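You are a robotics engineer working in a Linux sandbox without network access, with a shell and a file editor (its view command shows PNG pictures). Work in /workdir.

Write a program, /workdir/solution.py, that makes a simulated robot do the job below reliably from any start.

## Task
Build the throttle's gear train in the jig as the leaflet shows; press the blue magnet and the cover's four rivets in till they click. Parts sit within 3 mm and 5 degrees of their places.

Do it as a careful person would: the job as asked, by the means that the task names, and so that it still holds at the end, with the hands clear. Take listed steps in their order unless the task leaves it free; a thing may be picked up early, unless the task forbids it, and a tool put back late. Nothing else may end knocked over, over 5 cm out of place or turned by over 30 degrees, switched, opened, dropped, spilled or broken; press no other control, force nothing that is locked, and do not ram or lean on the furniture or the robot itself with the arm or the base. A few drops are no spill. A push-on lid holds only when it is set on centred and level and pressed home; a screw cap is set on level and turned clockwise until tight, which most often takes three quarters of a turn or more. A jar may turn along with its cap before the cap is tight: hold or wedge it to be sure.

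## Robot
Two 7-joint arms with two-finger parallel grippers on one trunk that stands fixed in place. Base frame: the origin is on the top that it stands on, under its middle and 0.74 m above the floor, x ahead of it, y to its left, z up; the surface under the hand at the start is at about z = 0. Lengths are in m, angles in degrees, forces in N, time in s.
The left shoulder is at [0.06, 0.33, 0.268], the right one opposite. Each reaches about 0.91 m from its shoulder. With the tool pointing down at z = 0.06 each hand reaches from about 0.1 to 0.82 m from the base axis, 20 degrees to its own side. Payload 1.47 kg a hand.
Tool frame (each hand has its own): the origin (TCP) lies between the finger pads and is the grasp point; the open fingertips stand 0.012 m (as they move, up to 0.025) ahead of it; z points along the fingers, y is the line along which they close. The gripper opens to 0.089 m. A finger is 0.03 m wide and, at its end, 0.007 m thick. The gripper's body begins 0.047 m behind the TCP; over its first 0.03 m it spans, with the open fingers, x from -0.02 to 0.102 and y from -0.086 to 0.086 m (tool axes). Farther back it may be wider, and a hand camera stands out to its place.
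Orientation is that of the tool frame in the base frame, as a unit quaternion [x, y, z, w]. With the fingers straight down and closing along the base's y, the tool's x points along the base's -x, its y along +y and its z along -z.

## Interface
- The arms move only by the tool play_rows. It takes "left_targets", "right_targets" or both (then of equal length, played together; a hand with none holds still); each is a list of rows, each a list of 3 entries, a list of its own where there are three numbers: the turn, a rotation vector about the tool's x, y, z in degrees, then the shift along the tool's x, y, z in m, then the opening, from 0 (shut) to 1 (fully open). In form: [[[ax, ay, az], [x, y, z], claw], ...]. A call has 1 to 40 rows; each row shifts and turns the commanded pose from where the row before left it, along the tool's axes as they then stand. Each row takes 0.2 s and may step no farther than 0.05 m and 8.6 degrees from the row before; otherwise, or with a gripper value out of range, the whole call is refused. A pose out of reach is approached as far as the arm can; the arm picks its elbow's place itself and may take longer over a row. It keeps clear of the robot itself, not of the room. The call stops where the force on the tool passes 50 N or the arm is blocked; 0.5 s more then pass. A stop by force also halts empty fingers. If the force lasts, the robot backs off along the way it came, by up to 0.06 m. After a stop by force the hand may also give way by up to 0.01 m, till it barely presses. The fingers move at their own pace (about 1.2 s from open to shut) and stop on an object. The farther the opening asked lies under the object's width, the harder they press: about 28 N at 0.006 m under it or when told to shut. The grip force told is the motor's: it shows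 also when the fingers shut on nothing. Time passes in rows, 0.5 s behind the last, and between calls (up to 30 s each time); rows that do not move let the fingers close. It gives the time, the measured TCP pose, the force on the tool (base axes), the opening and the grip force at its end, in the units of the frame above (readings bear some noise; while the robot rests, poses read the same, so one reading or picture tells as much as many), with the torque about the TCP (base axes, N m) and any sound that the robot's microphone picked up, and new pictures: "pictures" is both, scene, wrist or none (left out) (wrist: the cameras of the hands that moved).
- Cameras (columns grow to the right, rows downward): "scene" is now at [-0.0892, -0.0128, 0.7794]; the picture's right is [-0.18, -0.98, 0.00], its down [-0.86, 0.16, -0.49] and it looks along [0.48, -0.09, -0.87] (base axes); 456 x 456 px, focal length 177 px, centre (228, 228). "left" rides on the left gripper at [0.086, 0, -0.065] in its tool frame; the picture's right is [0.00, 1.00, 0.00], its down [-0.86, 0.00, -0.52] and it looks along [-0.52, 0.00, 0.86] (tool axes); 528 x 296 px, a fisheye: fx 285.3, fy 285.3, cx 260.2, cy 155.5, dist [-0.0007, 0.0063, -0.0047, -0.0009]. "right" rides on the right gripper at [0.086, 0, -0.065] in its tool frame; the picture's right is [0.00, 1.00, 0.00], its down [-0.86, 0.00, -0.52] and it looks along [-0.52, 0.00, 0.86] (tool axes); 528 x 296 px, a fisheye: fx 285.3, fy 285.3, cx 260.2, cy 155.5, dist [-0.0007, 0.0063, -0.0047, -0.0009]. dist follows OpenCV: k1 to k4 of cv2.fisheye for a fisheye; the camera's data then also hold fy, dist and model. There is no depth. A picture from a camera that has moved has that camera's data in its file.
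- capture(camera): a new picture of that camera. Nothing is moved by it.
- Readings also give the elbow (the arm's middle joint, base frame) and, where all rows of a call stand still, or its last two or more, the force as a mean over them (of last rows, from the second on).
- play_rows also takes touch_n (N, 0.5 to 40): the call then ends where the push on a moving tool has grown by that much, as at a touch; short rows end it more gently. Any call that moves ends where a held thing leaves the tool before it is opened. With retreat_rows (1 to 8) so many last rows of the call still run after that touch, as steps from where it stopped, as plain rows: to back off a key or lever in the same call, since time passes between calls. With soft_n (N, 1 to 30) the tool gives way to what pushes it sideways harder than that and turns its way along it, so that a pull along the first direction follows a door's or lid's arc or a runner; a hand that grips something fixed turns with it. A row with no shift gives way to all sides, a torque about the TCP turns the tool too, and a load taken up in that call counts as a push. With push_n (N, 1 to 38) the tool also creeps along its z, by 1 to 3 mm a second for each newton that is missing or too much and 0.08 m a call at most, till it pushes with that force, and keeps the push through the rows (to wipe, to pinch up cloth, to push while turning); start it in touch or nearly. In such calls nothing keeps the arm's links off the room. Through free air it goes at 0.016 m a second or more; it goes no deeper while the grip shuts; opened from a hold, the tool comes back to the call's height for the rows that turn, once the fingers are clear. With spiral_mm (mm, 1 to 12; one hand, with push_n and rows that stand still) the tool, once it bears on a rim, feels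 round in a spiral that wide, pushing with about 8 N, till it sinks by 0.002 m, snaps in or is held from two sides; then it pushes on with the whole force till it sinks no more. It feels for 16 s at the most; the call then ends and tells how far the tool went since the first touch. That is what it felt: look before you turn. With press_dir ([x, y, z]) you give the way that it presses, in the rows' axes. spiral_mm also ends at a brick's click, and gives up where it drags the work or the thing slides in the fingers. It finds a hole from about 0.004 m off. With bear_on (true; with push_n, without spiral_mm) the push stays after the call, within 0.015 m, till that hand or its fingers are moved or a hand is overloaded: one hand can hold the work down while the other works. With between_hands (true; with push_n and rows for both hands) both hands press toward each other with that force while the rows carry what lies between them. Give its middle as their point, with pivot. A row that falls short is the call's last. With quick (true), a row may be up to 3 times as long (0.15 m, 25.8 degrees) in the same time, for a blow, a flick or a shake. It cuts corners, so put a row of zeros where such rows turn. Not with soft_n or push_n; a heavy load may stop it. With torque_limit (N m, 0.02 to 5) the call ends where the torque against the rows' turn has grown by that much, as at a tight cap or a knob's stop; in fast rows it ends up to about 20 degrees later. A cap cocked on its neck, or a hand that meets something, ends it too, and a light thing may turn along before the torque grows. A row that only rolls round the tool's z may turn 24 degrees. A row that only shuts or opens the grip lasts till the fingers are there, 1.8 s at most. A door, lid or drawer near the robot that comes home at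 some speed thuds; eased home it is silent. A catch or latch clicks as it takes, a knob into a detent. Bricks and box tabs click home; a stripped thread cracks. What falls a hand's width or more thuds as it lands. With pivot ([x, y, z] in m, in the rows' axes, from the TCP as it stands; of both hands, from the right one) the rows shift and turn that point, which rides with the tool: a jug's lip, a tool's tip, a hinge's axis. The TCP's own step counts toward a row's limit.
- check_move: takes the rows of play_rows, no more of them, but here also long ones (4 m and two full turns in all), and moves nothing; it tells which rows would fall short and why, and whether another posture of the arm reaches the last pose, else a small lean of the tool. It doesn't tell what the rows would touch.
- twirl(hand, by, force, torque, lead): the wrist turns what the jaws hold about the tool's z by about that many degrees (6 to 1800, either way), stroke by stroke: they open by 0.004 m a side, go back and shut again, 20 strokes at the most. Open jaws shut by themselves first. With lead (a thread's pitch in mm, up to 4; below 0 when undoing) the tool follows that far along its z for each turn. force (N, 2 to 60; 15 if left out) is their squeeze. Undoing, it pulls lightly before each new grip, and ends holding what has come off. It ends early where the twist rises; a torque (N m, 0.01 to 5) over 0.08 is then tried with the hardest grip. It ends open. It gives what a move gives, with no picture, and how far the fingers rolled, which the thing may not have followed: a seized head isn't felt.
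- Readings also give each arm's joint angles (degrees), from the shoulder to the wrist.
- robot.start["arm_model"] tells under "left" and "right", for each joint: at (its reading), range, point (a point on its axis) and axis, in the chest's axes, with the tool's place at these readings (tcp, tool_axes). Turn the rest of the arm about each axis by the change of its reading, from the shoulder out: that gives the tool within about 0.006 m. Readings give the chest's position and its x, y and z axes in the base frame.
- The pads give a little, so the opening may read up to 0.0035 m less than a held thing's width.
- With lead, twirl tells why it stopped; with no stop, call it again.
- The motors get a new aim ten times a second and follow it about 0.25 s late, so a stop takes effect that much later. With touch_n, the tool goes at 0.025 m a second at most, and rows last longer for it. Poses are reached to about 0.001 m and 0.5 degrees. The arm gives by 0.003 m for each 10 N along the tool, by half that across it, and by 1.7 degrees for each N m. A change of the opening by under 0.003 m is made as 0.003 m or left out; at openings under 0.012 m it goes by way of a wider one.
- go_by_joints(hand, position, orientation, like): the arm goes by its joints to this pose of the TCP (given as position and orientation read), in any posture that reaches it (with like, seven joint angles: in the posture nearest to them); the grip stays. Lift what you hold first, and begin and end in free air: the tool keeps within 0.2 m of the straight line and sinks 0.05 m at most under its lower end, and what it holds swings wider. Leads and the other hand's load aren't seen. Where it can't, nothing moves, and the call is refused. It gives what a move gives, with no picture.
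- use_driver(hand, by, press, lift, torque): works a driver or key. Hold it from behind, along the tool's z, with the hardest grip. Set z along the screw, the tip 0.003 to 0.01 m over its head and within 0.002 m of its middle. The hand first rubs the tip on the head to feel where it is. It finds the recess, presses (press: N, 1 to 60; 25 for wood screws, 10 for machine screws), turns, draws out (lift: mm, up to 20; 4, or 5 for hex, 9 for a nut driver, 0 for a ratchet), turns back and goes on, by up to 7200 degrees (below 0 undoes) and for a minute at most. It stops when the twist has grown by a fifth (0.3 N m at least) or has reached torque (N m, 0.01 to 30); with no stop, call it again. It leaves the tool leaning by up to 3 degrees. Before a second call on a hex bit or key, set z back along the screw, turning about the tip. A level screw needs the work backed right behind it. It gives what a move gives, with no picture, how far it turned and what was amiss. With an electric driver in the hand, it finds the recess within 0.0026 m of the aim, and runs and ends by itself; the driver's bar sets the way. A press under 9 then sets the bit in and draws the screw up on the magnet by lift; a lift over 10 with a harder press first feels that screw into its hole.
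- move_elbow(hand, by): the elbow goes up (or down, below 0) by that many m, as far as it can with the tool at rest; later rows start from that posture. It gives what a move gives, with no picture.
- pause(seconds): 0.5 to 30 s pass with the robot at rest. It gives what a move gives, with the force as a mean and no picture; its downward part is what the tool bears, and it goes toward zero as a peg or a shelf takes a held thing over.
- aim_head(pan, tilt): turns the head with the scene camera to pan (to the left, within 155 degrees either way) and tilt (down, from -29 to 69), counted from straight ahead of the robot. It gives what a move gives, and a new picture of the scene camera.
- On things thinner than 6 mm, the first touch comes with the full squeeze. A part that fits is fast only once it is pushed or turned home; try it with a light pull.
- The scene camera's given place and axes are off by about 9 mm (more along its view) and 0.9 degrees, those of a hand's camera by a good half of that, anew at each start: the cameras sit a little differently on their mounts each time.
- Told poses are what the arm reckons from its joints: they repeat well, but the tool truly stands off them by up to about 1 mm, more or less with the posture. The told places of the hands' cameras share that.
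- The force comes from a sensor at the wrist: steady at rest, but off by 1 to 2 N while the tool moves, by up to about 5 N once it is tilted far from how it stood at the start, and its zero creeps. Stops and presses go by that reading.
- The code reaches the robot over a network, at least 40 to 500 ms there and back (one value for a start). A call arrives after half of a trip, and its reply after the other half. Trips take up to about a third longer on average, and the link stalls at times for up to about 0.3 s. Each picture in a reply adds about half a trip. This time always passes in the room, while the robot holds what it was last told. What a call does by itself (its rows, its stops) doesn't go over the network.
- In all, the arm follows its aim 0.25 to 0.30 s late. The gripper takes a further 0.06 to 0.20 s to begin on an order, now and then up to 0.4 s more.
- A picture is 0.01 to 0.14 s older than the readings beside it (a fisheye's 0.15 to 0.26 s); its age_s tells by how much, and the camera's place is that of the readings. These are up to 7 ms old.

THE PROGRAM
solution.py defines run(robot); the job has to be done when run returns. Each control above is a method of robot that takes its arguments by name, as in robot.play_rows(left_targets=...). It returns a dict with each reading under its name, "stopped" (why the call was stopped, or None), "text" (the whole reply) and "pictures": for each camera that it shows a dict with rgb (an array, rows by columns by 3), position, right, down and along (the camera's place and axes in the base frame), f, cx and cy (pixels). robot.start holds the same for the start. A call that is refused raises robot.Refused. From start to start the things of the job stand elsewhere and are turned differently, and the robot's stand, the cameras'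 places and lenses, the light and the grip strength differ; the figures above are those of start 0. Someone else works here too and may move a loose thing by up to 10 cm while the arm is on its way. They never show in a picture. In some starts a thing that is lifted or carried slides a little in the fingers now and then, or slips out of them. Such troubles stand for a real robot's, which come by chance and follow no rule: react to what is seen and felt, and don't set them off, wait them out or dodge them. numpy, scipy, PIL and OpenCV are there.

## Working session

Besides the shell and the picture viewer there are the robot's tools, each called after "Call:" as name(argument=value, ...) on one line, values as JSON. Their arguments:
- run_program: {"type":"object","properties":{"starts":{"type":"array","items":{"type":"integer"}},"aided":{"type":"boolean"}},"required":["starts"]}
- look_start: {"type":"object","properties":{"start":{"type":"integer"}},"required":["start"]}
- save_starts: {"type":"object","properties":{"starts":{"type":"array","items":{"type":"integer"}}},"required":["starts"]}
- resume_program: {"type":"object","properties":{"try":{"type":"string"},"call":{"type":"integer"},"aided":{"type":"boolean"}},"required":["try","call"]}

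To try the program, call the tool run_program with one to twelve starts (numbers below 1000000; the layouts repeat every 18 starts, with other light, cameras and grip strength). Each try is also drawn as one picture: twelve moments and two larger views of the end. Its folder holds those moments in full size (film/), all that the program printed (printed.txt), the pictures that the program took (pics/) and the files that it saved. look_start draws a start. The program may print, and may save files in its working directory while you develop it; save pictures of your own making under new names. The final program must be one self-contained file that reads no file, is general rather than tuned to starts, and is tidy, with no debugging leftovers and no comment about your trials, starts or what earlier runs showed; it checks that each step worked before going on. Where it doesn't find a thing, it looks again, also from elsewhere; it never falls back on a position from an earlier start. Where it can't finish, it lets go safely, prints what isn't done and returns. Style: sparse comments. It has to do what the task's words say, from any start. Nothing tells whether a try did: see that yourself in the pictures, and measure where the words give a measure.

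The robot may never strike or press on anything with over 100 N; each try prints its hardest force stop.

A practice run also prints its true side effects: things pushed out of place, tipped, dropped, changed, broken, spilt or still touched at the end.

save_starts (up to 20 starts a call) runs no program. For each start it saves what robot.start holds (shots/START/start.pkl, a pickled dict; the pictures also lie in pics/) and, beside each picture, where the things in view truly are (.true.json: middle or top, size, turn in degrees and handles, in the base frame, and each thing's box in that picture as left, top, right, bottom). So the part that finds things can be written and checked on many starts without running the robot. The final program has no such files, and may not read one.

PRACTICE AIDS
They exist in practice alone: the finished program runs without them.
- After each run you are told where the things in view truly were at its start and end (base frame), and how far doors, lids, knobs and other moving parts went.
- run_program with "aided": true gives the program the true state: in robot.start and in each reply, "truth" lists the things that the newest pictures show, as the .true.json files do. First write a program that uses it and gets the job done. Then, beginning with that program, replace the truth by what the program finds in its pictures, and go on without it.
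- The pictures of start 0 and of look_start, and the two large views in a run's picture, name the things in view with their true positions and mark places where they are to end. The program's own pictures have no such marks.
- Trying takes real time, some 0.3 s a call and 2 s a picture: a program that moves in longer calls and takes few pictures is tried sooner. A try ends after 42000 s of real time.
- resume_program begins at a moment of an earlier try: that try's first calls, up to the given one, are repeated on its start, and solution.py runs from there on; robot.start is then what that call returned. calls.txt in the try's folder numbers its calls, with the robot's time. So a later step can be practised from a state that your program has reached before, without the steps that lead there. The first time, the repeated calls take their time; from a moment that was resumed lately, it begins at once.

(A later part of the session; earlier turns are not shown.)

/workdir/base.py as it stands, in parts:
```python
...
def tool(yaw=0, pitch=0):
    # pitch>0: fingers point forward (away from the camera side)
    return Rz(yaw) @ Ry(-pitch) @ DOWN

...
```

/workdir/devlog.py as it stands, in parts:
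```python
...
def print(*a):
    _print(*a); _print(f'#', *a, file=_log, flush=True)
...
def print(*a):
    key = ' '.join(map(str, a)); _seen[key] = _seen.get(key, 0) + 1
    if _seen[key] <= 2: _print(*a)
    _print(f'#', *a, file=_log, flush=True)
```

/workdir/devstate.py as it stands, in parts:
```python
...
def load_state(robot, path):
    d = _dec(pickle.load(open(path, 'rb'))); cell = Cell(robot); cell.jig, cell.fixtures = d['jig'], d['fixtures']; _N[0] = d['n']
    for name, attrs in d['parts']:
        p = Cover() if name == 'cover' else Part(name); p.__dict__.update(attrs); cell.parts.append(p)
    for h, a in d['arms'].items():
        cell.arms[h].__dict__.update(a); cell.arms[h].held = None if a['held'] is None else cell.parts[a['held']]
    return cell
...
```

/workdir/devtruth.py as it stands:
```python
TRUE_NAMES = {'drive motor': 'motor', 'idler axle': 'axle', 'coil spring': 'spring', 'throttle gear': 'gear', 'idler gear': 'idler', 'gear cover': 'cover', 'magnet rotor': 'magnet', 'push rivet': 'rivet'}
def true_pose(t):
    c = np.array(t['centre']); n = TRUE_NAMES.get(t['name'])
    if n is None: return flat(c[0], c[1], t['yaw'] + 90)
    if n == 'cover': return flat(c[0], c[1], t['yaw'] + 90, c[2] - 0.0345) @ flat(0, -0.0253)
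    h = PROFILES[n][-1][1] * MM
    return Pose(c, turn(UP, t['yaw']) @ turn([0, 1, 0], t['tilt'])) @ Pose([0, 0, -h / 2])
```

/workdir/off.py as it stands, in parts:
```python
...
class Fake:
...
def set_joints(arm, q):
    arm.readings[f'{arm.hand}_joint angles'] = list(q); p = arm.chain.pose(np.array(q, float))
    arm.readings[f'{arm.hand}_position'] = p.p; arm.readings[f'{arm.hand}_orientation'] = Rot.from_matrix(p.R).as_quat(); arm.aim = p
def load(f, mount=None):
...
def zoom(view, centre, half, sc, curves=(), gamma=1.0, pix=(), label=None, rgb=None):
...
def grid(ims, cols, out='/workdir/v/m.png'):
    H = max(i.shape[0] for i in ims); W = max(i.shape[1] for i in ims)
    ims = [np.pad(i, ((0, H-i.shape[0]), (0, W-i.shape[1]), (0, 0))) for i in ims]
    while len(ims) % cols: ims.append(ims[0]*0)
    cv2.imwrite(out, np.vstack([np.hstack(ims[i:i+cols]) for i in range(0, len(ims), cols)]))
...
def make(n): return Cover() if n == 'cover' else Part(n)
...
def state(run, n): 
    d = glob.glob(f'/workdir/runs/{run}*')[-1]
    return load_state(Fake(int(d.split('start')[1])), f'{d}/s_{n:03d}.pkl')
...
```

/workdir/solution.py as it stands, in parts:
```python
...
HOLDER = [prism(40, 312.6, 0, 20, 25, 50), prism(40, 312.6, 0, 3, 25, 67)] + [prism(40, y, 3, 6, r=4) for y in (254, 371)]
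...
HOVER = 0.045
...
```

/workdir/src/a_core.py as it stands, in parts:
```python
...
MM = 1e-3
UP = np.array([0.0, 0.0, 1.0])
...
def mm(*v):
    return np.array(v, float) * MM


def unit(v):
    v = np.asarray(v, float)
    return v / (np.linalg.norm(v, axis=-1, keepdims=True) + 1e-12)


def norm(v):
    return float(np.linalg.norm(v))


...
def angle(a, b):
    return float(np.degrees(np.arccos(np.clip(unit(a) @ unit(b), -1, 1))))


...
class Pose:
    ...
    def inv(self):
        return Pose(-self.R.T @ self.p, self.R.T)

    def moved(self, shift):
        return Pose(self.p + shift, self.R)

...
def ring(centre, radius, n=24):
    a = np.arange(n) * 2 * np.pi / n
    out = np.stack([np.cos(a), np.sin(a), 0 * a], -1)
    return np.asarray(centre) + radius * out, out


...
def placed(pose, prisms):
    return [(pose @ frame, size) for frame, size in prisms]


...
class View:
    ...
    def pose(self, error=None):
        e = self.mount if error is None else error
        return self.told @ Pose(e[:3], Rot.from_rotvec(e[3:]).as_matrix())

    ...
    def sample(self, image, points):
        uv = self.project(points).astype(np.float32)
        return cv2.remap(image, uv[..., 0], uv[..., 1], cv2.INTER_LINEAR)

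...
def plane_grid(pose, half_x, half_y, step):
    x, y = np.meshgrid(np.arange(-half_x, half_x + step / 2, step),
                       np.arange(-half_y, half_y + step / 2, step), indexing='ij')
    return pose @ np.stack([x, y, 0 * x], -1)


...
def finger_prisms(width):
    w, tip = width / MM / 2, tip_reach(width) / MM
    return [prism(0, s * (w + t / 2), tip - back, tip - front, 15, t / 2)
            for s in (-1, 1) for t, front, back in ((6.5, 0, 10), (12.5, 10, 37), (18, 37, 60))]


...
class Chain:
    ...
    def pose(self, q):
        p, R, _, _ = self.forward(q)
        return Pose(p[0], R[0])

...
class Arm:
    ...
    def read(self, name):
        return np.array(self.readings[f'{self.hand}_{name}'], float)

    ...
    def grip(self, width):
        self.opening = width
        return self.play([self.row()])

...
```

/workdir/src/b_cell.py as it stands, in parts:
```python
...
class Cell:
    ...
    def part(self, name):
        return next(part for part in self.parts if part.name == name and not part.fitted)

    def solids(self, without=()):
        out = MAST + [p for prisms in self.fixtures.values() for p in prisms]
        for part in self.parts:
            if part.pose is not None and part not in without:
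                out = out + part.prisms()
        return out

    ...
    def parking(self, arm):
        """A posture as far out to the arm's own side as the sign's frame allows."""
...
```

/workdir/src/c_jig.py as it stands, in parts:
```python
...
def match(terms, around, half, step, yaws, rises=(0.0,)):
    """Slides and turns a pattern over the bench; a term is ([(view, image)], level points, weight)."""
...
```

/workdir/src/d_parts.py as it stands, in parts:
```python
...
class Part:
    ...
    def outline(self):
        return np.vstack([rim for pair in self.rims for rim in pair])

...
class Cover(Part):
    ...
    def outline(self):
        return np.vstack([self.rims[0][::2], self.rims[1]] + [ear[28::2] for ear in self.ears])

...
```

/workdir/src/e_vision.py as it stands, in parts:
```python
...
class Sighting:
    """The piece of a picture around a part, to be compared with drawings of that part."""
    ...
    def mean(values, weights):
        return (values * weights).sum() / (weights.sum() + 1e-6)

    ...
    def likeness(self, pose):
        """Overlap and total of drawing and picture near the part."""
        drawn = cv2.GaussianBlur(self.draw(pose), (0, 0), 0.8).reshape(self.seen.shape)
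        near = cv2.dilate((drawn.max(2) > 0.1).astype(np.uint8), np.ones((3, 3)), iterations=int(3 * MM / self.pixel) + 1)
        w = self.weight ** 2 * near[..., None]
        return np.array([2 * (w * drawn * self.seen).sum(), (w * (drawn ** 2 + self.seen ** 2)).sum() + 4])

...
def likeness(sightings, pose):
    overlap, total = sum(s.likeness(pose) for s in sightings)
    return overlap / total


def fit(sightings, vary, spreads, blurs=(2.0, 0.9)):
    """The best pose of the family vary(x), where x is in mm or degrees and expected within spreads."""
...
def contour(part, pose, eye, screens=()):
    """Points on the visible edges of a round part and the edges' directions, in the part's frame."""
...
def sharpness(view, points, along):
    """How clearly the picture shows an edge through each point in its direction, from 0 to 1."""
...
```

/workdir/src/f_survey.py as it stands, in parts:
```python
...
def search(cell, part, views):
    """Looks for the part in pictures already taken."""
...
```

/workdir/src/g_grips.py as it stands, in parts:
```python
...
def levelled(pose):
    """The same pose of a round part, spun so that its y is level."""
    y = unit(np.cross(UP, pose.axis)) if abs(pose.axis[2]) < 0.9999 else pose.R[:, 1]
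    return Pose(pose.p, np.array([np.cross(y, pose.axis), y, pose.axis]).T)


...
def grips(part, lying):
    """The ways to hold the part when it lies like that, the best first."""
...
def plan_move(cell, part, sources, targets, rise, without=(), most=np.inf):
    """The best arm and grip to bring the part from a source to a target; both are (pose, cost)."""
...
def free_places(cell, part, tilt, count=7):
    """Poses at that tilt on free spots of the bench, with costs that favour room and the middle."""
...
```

```bash
cd /workdir && cat > t12.py <<'E'
from off import *
import re
ims=[]
for d in sorted(glob.glob('runs/02[23]_*'), key=lambda d:int(d.split('start')[1])):
    L=open(d+'/log.txt').read()
    m=re.search(r'# STATE (\d+) axle', L)
    if not m: continue
    n=int(m.group(1)); cell=state(d[5:], n) if False else load_state(Fake(int(d.split('start')[1])), f'{d}/s_{n:03d}.pkl')
    fs=[f for f in sorted(glob.glob(d+'/v_*.pkl')) if int(f.split('v_')[-1][:3])>n][:2]
    views=[load(f) for f in fs]
    if len(views)<2: continue
    T=[t for t in views[1].truth if t['name']=='idler axle']
    if not T: continue
    c=np.array(T[0]['centre']); part=make('axle')
    guess=cell.part('axle').pose
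    xs=np.arange(-8,8.1,0.25); sh=np.stack(np.meshgrid(xs,xs,[0],indexing='ij'),-1)[:,:,0]*MM
    tot=0; res=[]
    for v in views:
        fing=placed(v.tool,[(f,s+mm(1,0,1,0)) for f,s in finger_prisms(v.width)])
        P,A=contour(part,guess,v.eye,fing+placed(cell.jig,HOLDER))
        S=sharpness(v,(guess@P)[None,None]+sh[:,:,None],A@guess.R.T)
        up=np.abs(A[:,2])>0.5
        s=0.5*(S[...,up].mean(-1) if up.any() else 0)+0.5*S[...,~up].mean(-1); tot=tot+s
        i,j=np.unravel_index(s.argmax(),s.shape)
        res.append(f'{((guess.p+sh[i,j]-c)/MM)[:2]} s{s.max():.2f}')
        ims.append(zoom(v,c+UP*0.01,35,3,[guess@P+sh[i,j]][:0],gamma=0.8))
    i,j=np.unravel_index(tot.argmax(),tot.shape)
    print(d[5:], 'in jig',cell.jig.inv()@c/MM, [v.hand[0] for v in views], res, 'both', ((guess.p+sh[i,j]-c)/MM)[:2])
grid(ims,8)
E
python3 t12.py
```

```text
022_start0 in jig [ 42.41 347.8   29.  ] ['l', 'l'] ['[-0.66  3.28] s0.54', '[-0.66  2.28] s0.27'] both [-0.66  3.03]
022_start1 in jig [ 41.01 347.23  29.  ] ['r', 'l'] ['[-1.26  1.11] s0.46', '[ 1.24 -0.89] s0.30'] both [ 0.99 -0.39]
022_start2 in jig [ 40.68 347.74  29.  ] ['l', 'l'] ['[ 0.32 -0.14] s0.45', '[-0.93 -0.14] s0.24'] both [-0.68  0.36]
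022_start3 in jig [ 37.3  347.97  29.  ] ['l', 'l'] ['[0.95 0.11] s0.47', '[-0.8  -1.89] s0.28'] both [0.7  0.11]
022_start4 in jig [ 40.34 347.72  29.  ] ['l', 'l'] ['[1.41 0.88] s0.59', '[ 0.41 -1.12] s0.24'] both [ 0.16 -0.12]
022_start5 in jig [ 46.27 347.07  29.  ] ['l', 'l'] ['[-3.28 -2.34] s0.30', '[-1.03 -1.84] s0.28'] both [-1.03 -1.59]
023_start7 in jig [ 40.77 348.04  29.  ] ['l', 'r'] ['[-0.02 -0.19] s0.41', '[ 0.98 -0.44] s0.23'] both [-0.02 -0.19]
023_start9 in jig [ 42.51 346.93  29.  ] ['l', 'l'] ['[1.49 1.91] s0.40', '[0.99 1.16] s0.22'] both [1.74 1.66]
023_start10 in jig [ 41.87 347.09  29.  ] ['r', 'r'] ['[-1.67 -0.98] s0.40', '[-1.92  0.27] s0.19'] both [-1.67 -0.73]
023_start11 in jig [ 40.94 347.35  29.  ] ['l', 'l'] ['[0.31 2.5 ] s0.26', '[-0.44  2.  ] s0.29'] both [-0.19  2.25]
023_start12 in jig [ 41.02 348.08  29.  ] ['r', 'r'] ['[ 0.24 -2.99] s0.49', '[-2.01  0.51] s0.29'] both [ 0.24 -2.99]
023_start13 in jig [ 42.97 346.4   29.  ] ['l', 'l'] ['[0.77 0.43] s0.25', '[ 0.27 -0.32] s0.19'] both [0.52 0.18]
023_start14 in jig [ 43.85 347.81  29.  ] ['r', 'r'] ['[-4.09  1.75] s0.37', '[-1.84  0.5 ] s0.25'] both [-2.84 -0.25]
023_start15 in jig [ 41.57 347.76  29.  ] ['l', 'l'] ['[-1.81  0.34] s0.38', '[0.44 0.09] s0.20'] both [0.69 0.09]
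023_start16 in jig [ 38.92 347.68  29.  ] ['l', 'l'] ['[0.58 0.17] s0.58', '[ 1.33 -0.83] s0.28'] both [0.58 0.17]
023_start17 in jig [ 40.36 347.44  29.  ] ['l', 'l'] ['[-1.11 -0.34] s0.29', '[-1.61 -0.84] s0.24'] both [-1.61 -0.84]
023_start18 in jig [ 41.28 346.72  29.  ] ['r', 'l'] ['[-0.54  1.37] s0.56', '[1.96 0.37] s0.26'] both [-0.54  1.37]
```

View /workdir/v/m.png

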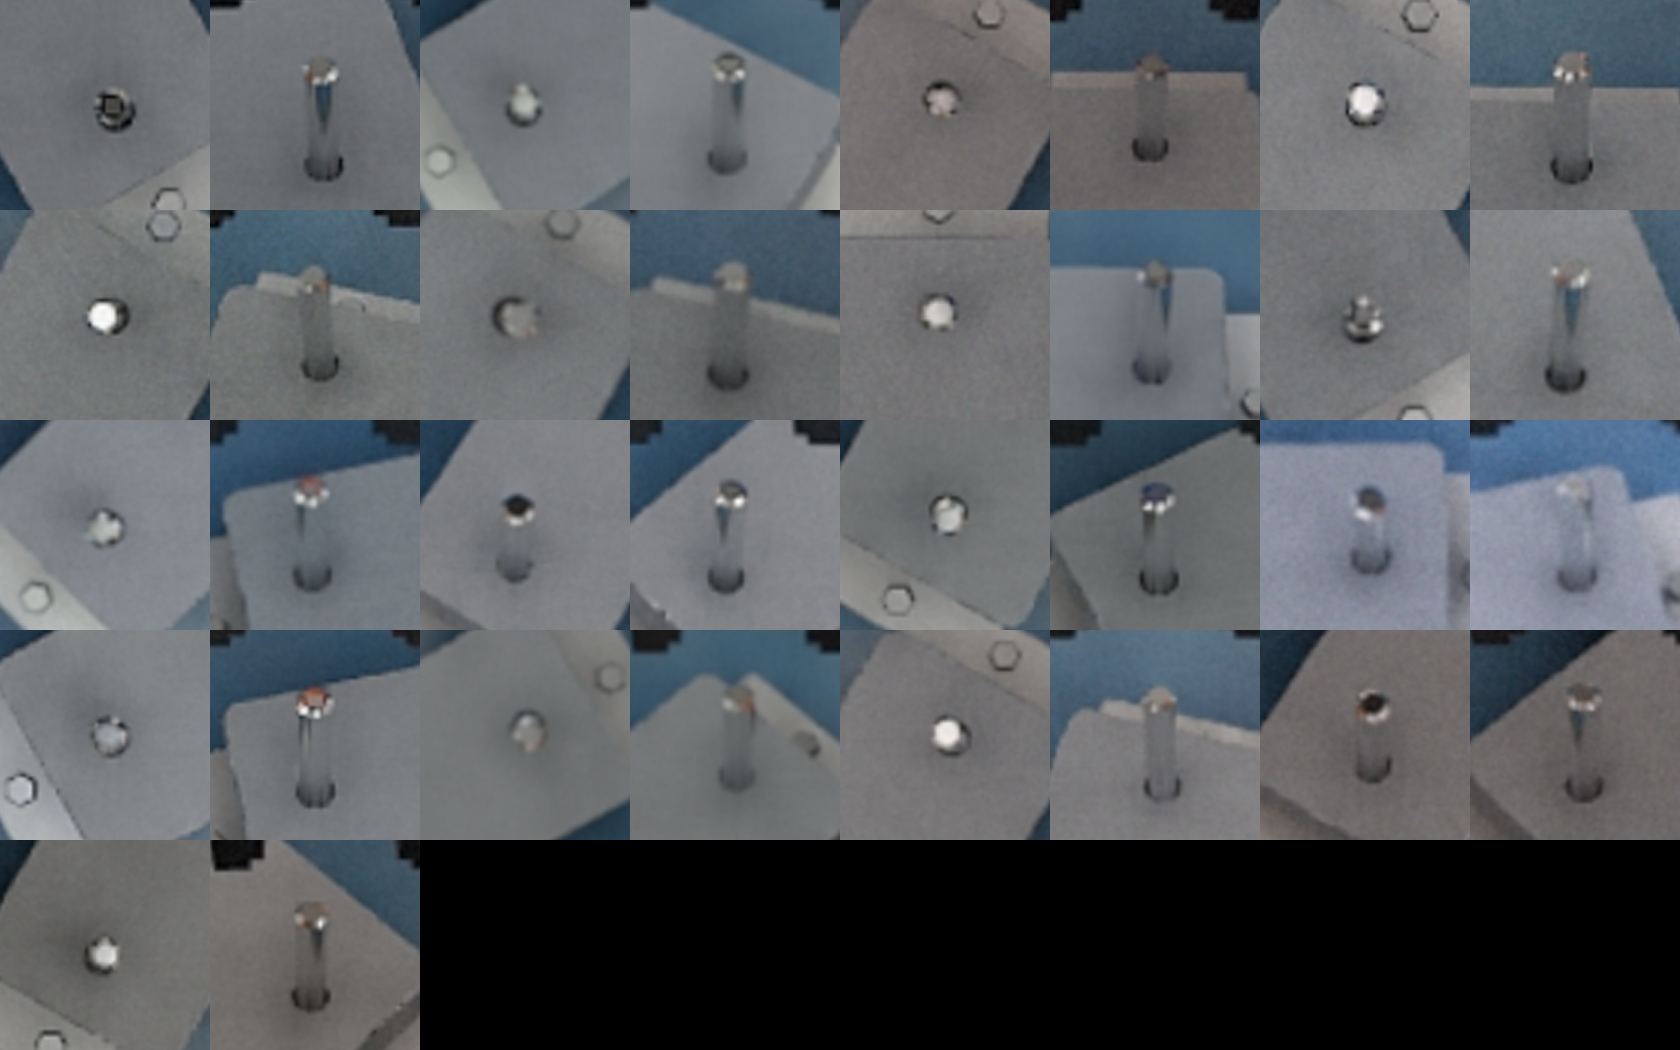

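```bash
cd /workdir && cat > t13.py <<'E'
from off import *
import time
cell=state('023_start16',213); part=cell.part('idler')
for arm in cell.arms.values(): set_joints(arm, cell.parking(arm))
print(part.pose and (cell.jig.inv()@part.pose.p/MM, angle(part.pose.axis,UP)), [(p.name,p.pose is None) for p in cell.parts])
L=open('runs/023_start16/log.txt').read()
print(L[L.index('# STATE 213'):][:1500])
if part.pose is None:
    v=load(sorted(glob.glob('runs/023_start16/v_*.pkl'))[-1]); T=[t for t in v.truth if t['name']=='idler gear'][0]; print(T); part.pose=levelled(true_pose(T))
G=grips(part,part.pose)
print([(g.name,round(g.cost,1)) for g in G])
for tilt in (0,42,65,90):
    t0=time.time(); places=free_places(cell,part,tilt)
    plan=plan_move(cell,part,[(part.pose,0)],places,HOVER)
    print(tilt, plan and (plan.arm.hand,plan.grip.name,plan.cost), time.time()-t0)
E
python3 t13.py
```

```text
(array([-182.07,  123.04,   26.57]), 146.9999999996765) [('cover', False), ('gear', False), ('idler', False), ('magnet', False), ('spring', False), ('motor', False), ('axle', False), ('rivet', False), ('rivet', False), ('rivet', False), ('rivet', False)]
# STATE 213 idler
214 t585.4 c151 r1506 l swing_to<follow<travel<look_at   p [495.4, 170.6, 97.9] F [0.3, -0.8, -0.7] w 18.8 g 0.1 J[ 22  10  -2 128   0  42 -10] 
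215 t588.6 c151 r1507 l swing_to<follow<travel<look_at   p [197.0, 125.9, 94.6] F [0.3, -0.6, -0.7] w 18.8 g 0.1 J[  49  -32    0  170   15   45 -112] 
216 t588.6 c151 r1508 l look<look<look_at<inspect   p [197.0, 125.9, 94.6] F [0.3, -0.6, -0.7] w 18.8 g None  taken
217 t594.3 c151 r1511 l swing_to<follow<travel<look_at   p [200.0, 119.5, 94.2] F [0.1, -1.0, -0.4] w 18.8 g 0.1 J[ 50 -26   2 165  11  47  44] 
218 t594.3 c151 r1513 l look<look<look_at<inspect   p [200.0, 119.5, 94.2] F [0.1, -1.0, -0.4] w 18.8 g None  taken
# inspect idler 0.93 err [1.5 0.2 0.2] tilt 147/145 yaw -13/94.0

[((14, 12), 4.9), ((14, 12), 4.9), ((40, 10), 10.4), ((40, 10), 10.4), ((14, 10), 10.4), ((14, 10), 10.4), ((40, 9), 10.5), ((40, 9), 10.5), ((14, 9), 10.5), ((14, 9), 10.5), ((40, 11), 10.6), ((40, 11), 10.6), ((14, 11), 10.6), ((14, 11), 10.6), ((40, 8), 10.7), ((40, 8), 10.7), ((14, 8), 10.7), ((14, 8), 10.7), ((40, 12), 10.9), ((14, 12), 10.9), ((40, 12), 10.9), ((14, 12), 10.9), ((40, 7), 11.1), ((40, 7), 11.1), ((14, 7), 11.1), ((14, 7), 11.1), ((40, 11), 11.4), ((40, 11), 11.4), ((14, 11), 11.4), ((14, 11), 11.4), ((40, 5), 11.5), ((40, 5), 11.5), ((40, 6), 11.7), ((40, 6), 11.7), ((14, 6), 11.7), ((14, 6), 11.7), ((40, 10), 12.0), ((14, 10), 12.0), ((40, 10), 12.0), ((14, 10), 12.0), ((14, 5), np.float64(12.5)), ((14, 5), np.float64(12.5))]
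0 None 2.303001642227173
42 None 2.4874191284179688
65 ('right', (40, 7), np.float64(13.556647775849743)) 2.8252954483032227
90 ('right', (14, 8), np.float64(12.388143405321937)) 3.7437524795532227
```

```bash
cd /workdir && cat > t12.py <<'E'
from off import *
import re
def rack_hole(view, near, reach, R=3.4):
    out = ring((0, 0, 0), 1, 32)[1]
    front = out[out @ unit((view.eye - near) * [1, 1, 0]) > -0.2]
    terms = [([(view, view.light)], front * r * MM + UP * 0.02, weight) for r, weight in ((R, -1), (R+2, 0.7), (R-2,0.3))]
    score, pose = match(terms, Pose(near * [1, 1, 0]), reach, 0.2 * MM, [0])
    inner, outer = (view.sample(view.light, (pose.p + UP*0.02+ front * r * MM)[None]).mean() for r in (1, 6))
    return score, pose, inner-outer
ims=[]
for d in sorted(glob.glob('runs/02[23]_*'), key=lambda d:int(d.split('start')[1])):
    L=open(d+'/log.txt').read()
    m=re.search(r'# STATE (\d+) axle', L)
    if not m: continue
    n=int(m.group(1)); cell=load_state(Fake(int(d.split('start')[1])), f'{d}/s_{n:03d}.pkl')
    fs=[f for f in sorted(glob.glob(d+'/v_*.pkl')) if int(f.split('v_')[-1][:3])>n][1:4]
    views=[load(f) for f in fs]
    if len(views)<3: continue
    T=[t for t in views[0].truth if t['name']=='idler axle']
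    if not T: continue
    c=np.array(T[0]['centre']); guess=cell.part('axle').pose; res=[]
    for v in views:
        s,p,inner=rack_hole(v,guess.p,0.012)
        res.append(f'{((p.p-c)/MM@v.tool.R*[1,1,0])[:2]} s{s:.2f} in{inner:.2f}')
        if len(ims)<24: ims.append(zoom(v,p.p+UP*0.02,25,4,[ring(p.p+UP*0.02,0.005,12)[0]],gamma=0.8))
    print(d[5:], *res)
grid(ims,9)
E
python3 t12.py
```

```text
022_start0 [ 0.81 -1.26] s0.63 in-0.34 [-5.48  7.1 ] s0.95 in-1.28 [ 0.32 -2.37] s0.66 in-1.86
022_start1 [-0.27  1.33] s0.36 in-0.39 [-4.96 -8.28] s0.86 in-1.38 [-0.75 -0.59] s0.57 in-1.95
022_start2 [-1.67  0.38] s0.59 in-0.45 [-6.01  9.33] s0.78 in-1.14 [-2.2   1.01] s0.66 in-2.25
022_start3 [0.35 0.27] s0.66 in-0.35 [-6.31  9.09] s0.92 in-1.19 [-0.14  0.26] s0.86 in-1.98
022_start4 [-0.32 -0.22] s0.55 in-0.37 [-5.2  9.4] s0.83 in-1.33 [-1.1  -0.43] s0.75 in-1.95
022_start5 [0.08 0.71] s0.49 in-0.39 [-5.56  9.02] s0.73 in-1.09 [-1.78  0.42] s0.58 in-1.64
023_start7 [-0.69  0.09] s0.39 in-0.35 [-8.59 -9.38] s0.98 in-1.49 [-1.29  0.15] s0.61 in-1.96
023_start9 [-0.06  1.22] s0.73 in-0.56 [-7.48 -7.85] s0.94 in-1.34 [-0.59  1.56] s0.58 in-1.93
023_start10 [-0.01  0.63] s0.47 in-0.30 [-4.41 -6.16] s0.57 in-0.90 [-0.82  1.1 ] s0.53 in-1.65
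023_start11 [0.3  1.26] s0.57 in-0.40 [-3.59 -6.71] s0.67 in-0.98 [-13.14  -0.98] s0.16 in0.43
023_start12 [ 0.95 -0.34] s0.63 in-0.28 [-5.27 -9.36] s0.76 in-1.12 [-0.45 -1.62] s0.59 in-1.78
023_start14 [0.65 0.13] s0.52 in-0.34 [-0.33 -0.44] s0.90 in-0.23 [-1.16  0.59] s0.60 in-1.39
023_start15 [-1.3  -0.67] s0.22 in-0.26 [-6.08 -8.6 ] s0.78 in-1.26 [-2.72 -1.52] s0.53 in-1.36
023_start16 [-0.02 -0.97] s0.44 in-0.12 [-7.44 -8.06] s0.80 in-1.26 [-1.43 -0.57] s0.57 in-1.65
023_start18 [0.5  0.85] s0.57 in-0.45 [-3.86 -9.3 ] s0.87 in-1.33 [0.23 1.36] s0.68 in-1.90
```

View /workdir/v/m.png

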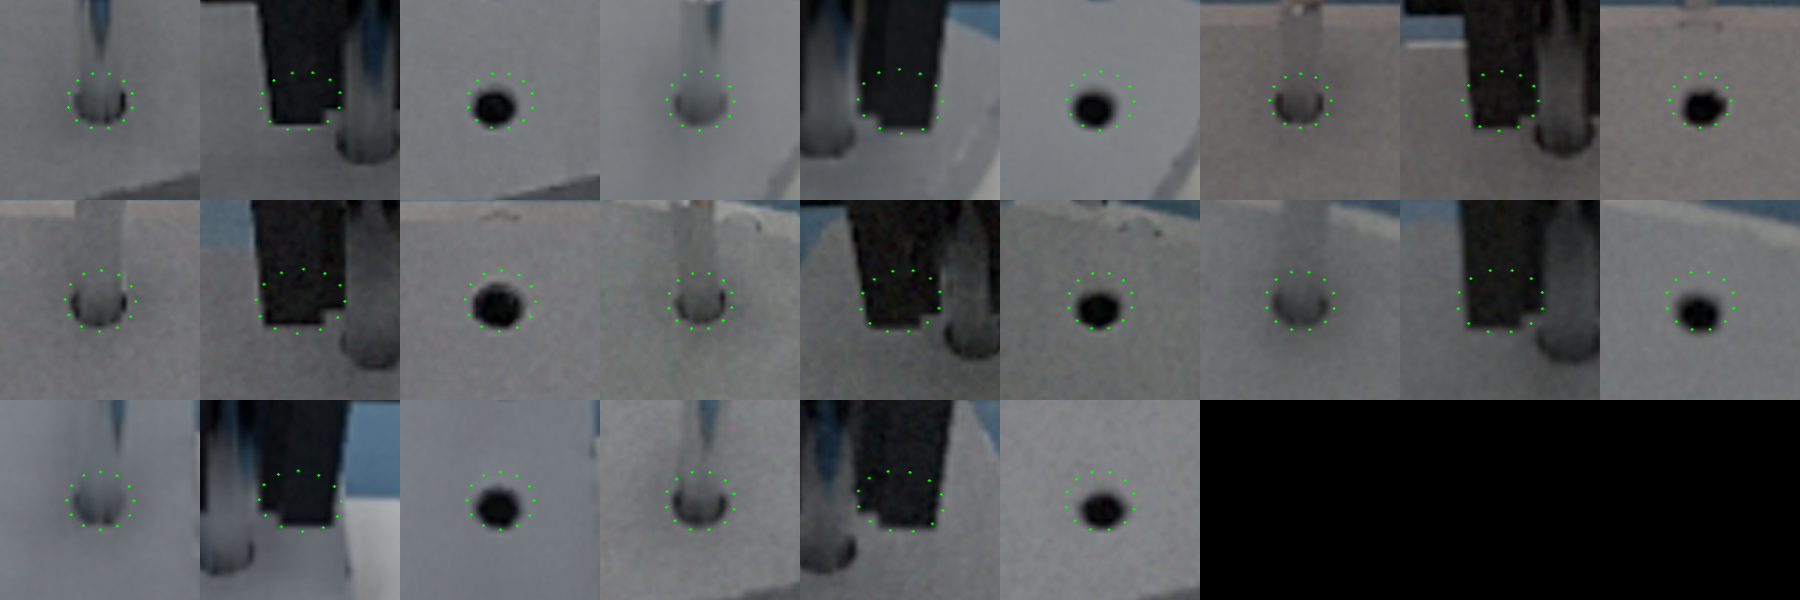

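```bash
cd /workdir && cat > t12.py <<'E'
from off import *
import re
def pin(view, near, reach, radii=(1.2, 3.3, 4.8)):
    out = ring((0, 0, 0), 1, 32)[1]
    front = out[out @ unit((view.eye - near) * [1, 1, 0]) > -0.2]
    spots = plane_grid(Pose(near), reach, reach, 0.25 * MM).reshape(-1, 1, 3)
    inner, gap, outer = (view.sample(view.light, spots + front * r * MM) for r in radii)
    score = np.minimum((0.3*inner + 0.7*outer - gap).mean(1), 2.5*(np.minimum(inner, outer) - gap).mean(1))
    return score.max(), spots[score.argmax(),0]
ims=[]
for d in sorted(glob.glob('runs/02[23]_*'), key=lambda d:int(d.split('start')[1])):
    L=open(d+'/log.txt').read()
    m=re.search(r'# STATE (\d+) axle', L)
    if not m: continue
    n=int(m.group(1)); cell=load_state(Fake(int(d.split('start')[1])), f'{d}/s_{n:03d}.pkl')
    fs=[f for f in sorted(glob.glob(d+'/v_*.pkl')) if int(f.split('v_')[-1][:3])>n][1:7]
    views=[load(f) for f in fs]
    if len(views)<6: continue
    T=[t for t in views[0].truth if t['name']=='idler axle']
    if not T: continue
    c=np.array(T[0]['centre']); guess=cell.part('axle').pose.p*[1,1,0]+UP*0.02; res=[]
    for v in views[:3]:
        s,p=pin(v,guess,0.012)
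        res.append(f'{((p-c)/MM@v.tool.R*[1,1,0])[:2]} s{s:.2f}')
    b=cell.jig@mm(0,36,85)
    for v in views[3::2]:
        s,p=pin(v,b,0.003); res.append(f'| {((p-b)/MM@v.tool.R*[1,1,0])[:2]} s{s:.2f}')
        ims.append(zoom(v,b+UP*0.01,45,2.2,[ring(p,0.005,12)[0]],gamma=0.8))
    print(d[5:], *res)
grid(ims,8)
E
python3 t12.py
```

```text
022_start0 [ 0.93 -1.44] s0.63 [ 1.23 -1.29] s0.51 [-0.8   1.85] s0.20 | [-2.45  1.41] s0.11 | [-3.06  1.76] s0.25
022_start1 [-0.51  1.33] s0.31 [0.08 0.78] s0.51 [-1.34  3.74] s0.21 | [ 3.16 -0.18] s0.16 | [ 3.22 -0.41] s0.33
022_start2 [-1.37  0.64] s0.56 [-1.14  0.95] s0.65 [-3.89 -0.88] s0.42 | [ 2.59 -1.88] s0.18 | [-0.75  0.83] s0.08
022_start3 [0.87 0.56] s0.62 [-0.64  0.77] s0.37 [-2.49  3.22] s0.29 | [1.15 3.2 ] s0.17 | [-0.41 -0.38] s0.29
022_start4 [-0.1  -0.21] s0.53 [ 0.13 -0.1 ] s0.70 [-1.73 -3.76] s0.22 | [-1.75  2.75] s0.12 | [1.24 2.  ] s0.18
022_start5 [0.45 0.67] s0.45 [-0.19  1.04] s0.52 [-2.9   0.53] s0.26 | [ 3.66 -2.14] s-0.01 | [ 0.46 -2.72] s0.15
023_start7 [-0.56  0.21] s0.37 [-0.81  0.2 ] s0.50 [-3.33  2.45] s0.25 | [ 3.   -1.74] s0.39 | [3.04 2.71] s0.18
023_start9 [0.21 1.25] s0.72 [-0.33  1.13] s0.54 [-2.21  2.89] s0.32 | [-1.46 -3.02] s0.19 | [-1.94 -2.79] s0.14
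023_start10 [0.33 0.78] s0.44 [-0.28  1.29] s0.51 [-2.77  0.1 ] s0.27 | [ 3.68 -1.31] s0.14 | [ 0.46 -3.22] s0.10
023_start11 [0.49 1.3 ] s0.54 [0.31 1.49] s0.56 [-2.51 -0.24] s0.11 | [1.92 2.35] s0.00 | [2.75 1.01] s0.06
023_start12 [ 1.23 -0.38] s0.61 [-0.57 -0.54] s0.69 [-2.67 -0.18] s0.33 | [1.5 3. ] s0.21 | [-1.25 -0.25] s0.28
023_start14 [0.86 0.02] s0.49 [ 0.01 -0.28] s0.91 [-0.81 -4.46] s0.32 | [2.49 2.25] s0.25 | [-1.01 -1.05] s0.31
023_start15 [-1.66 -0.57] s0.15 [-1.13 -0.39] s0.31 [-3.42 -2.34] s0.31 | [ 3.  -1.5] s0.21 | [ 3.   -1.75] s0.16
023_start16 [ 0.38 -1.03] s0.40 [-0.48 -0.76] s0.35 [-2.61 -0.58] s0.21 | [-2.11 -3.68] s0.16 | [-1.01 -1.05] s0.21
023_start18 [0.57 0.81] s0.53 [0.75 0.58] s0.72 [-0.96 -2.94] s0.24 | [-2.29  3.16] s0.21 | [0.79 1.09] s0.16
```

View /workdir/v/m.png

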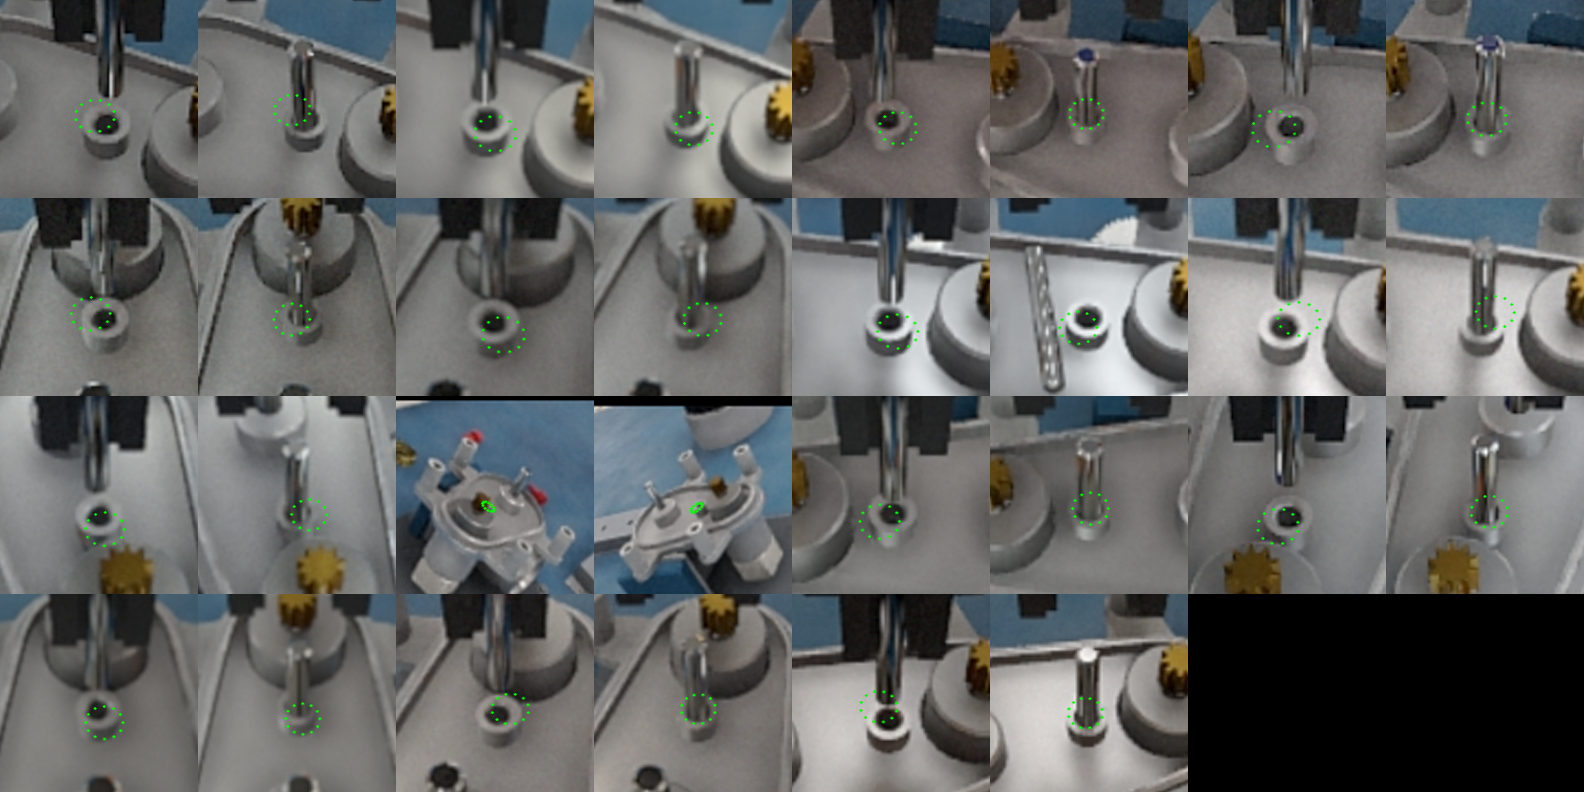

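```bash
cd /workdir && cat > t14.py <<'E'
from off import *
import re
res={}; ims=[]
for d in sorted(glob.glob('runs/02[23]_*'), key=lambda d:int(d.split('start')[1])):
    L=open(d+'/log.txt').read().split('\n')
    for i,l in enumerate(L):
        if not l.startswith('# seated'): continue
        n=int(L[i-1].split()[0])
        nxt=[x for x in L[i:] if x.startswith('# STATE')]
        if not nxt: continue
        name=[x for x in L[:i] if x.startswith('# STATE')][-1].split()[3]
        if name in ('axle',): continue
        cell=load_state(Fake(int(d.split('start')[1])), f'{d}/s_{int(nxt[0].split()[2]):03d}.pkl')
        v=load(glob.glob(f'{d}/v_{n:03d}_*')[0])
        part=min([p for p in cell.parts if p.name==name and p.fitted], key=lambda p:norm(p.pose.p-v.tool.p))
        T=min([t for t in v.truth if TRUE_NAMES.get(t['name'])==name], key=lambda t:norm(np.array(t['centre'])-v.tool.p))
        S=[Sighting(v,part,part.pose.moved(UP*0.005),cell.solids([part]),0.012)]
        p0=part.pose
        pose=fit(S,lambda x:p0.moved(x*MM),[0.3,0.3,30])
        mid=part.middle if part.profile else mm(0,25.3,34.5)
        res.setdefault(name,[]).append(f'{(pose.p-p0.p)[2]/MM:.1f}/{(T["centre"][2]-(p0@mid)[2])/MM:.0f} ({likeness(S,pose):.2f} {S[0].share:.1f})')
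        if d.endswith(('start3','start9')): ims.append(zoom(v,pose@part.middle,60,1.8,[pose@part.outline()][:0],gamma=0.8))
for k,v in res.items(): print(k,*v)
grid(ims,7)
E
python3 t14.py
```

```text
motor 0.0/-0 (0.00 0.0) 0.0/-0 (0.00 0.0) 0.0/-0 (0.00 0.0) -0.8/-0 (0.00 0.1) 0.0/0 (0.00 0.0) -0.7/0 (0.00 0.1) 0.0/-0 (0.00 0.0) 0.0/0 (0.00 0.0) 0.0/-1 (0.00 0.0) 0.0/0 (0.00 0.0) 0.0/-0 (0.00 0.0) 0.0/-1 (0.00 0.0) 0.0/-0 (0.00 0.0) 0.0/-1 (0.00 0.0) 0.0/0 (0.00 0.0) -0.6/0 (0.82 0.1) 0.0/-0 (0.00 0.0)
spring -0.1/-0 (0.88 0.7) -2.1/-0 (0.96 0.4) -0.2/-0 (0.93 0.4) -2.1/0 (0.92 0.4) -2.4/0 (0.92 0.4) -2.1/-0 (0.85 0.4) -1.6/-0 (0.95 0.4) -1.2/1 (0.88 0.4) 0.4/-0 (0.93 0.4) -2.9/0 (0.94 0.4) -2.8/-0 (0.97 0.4)
gear 1.6/-1 (0.98 1.0) 0.7/-1 (0.97 1.0) 4.2/-0 (0.98 1.0) 3.2/-0 (0.99 0.9) 0.2/-1 (0.97 0.8) 0.9/0 (0.99 0.9) 3.1/-0 (0.98 1.0) 3.7/-0 (0.98 1.0) 1.4/-0 (0.99 0.9)
magnet -0.3/1 (0.93 1.0) 0.7/2 (0.93 1.0) -0.0/0 (0.89 1.0) -0.8/0 (0.91 1.0) -0.9/0 (0.90 1.0) 0.4/1 (0.94 1.0) 0.8/1 (0.95 1.0) 0.9/1 (0.94 1.0)
idler 1.4/0 (0.92 0.2) 1.9/1 (0.95 0.2) 2.6/1 (0.94 0.1) 0.6/0 (0.95 0.2)
cover -0.3/0 (0.93 0.2) -0.7/0 (0.94 0.2) -1.1/0 (0.96 0.2) -0.3/0 (0.92 0.2)
rivet 2.3/2 (0.99 0.4) 1.6/2 (0.97 0.3) 2.1/2 (0.98 0.3) 1.1/2 (0.90 0.8) 2.3/2 (0.98 0.5) 1.9/2 (0.99 0.5) 2.3/2 (0.98 0.3)
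```

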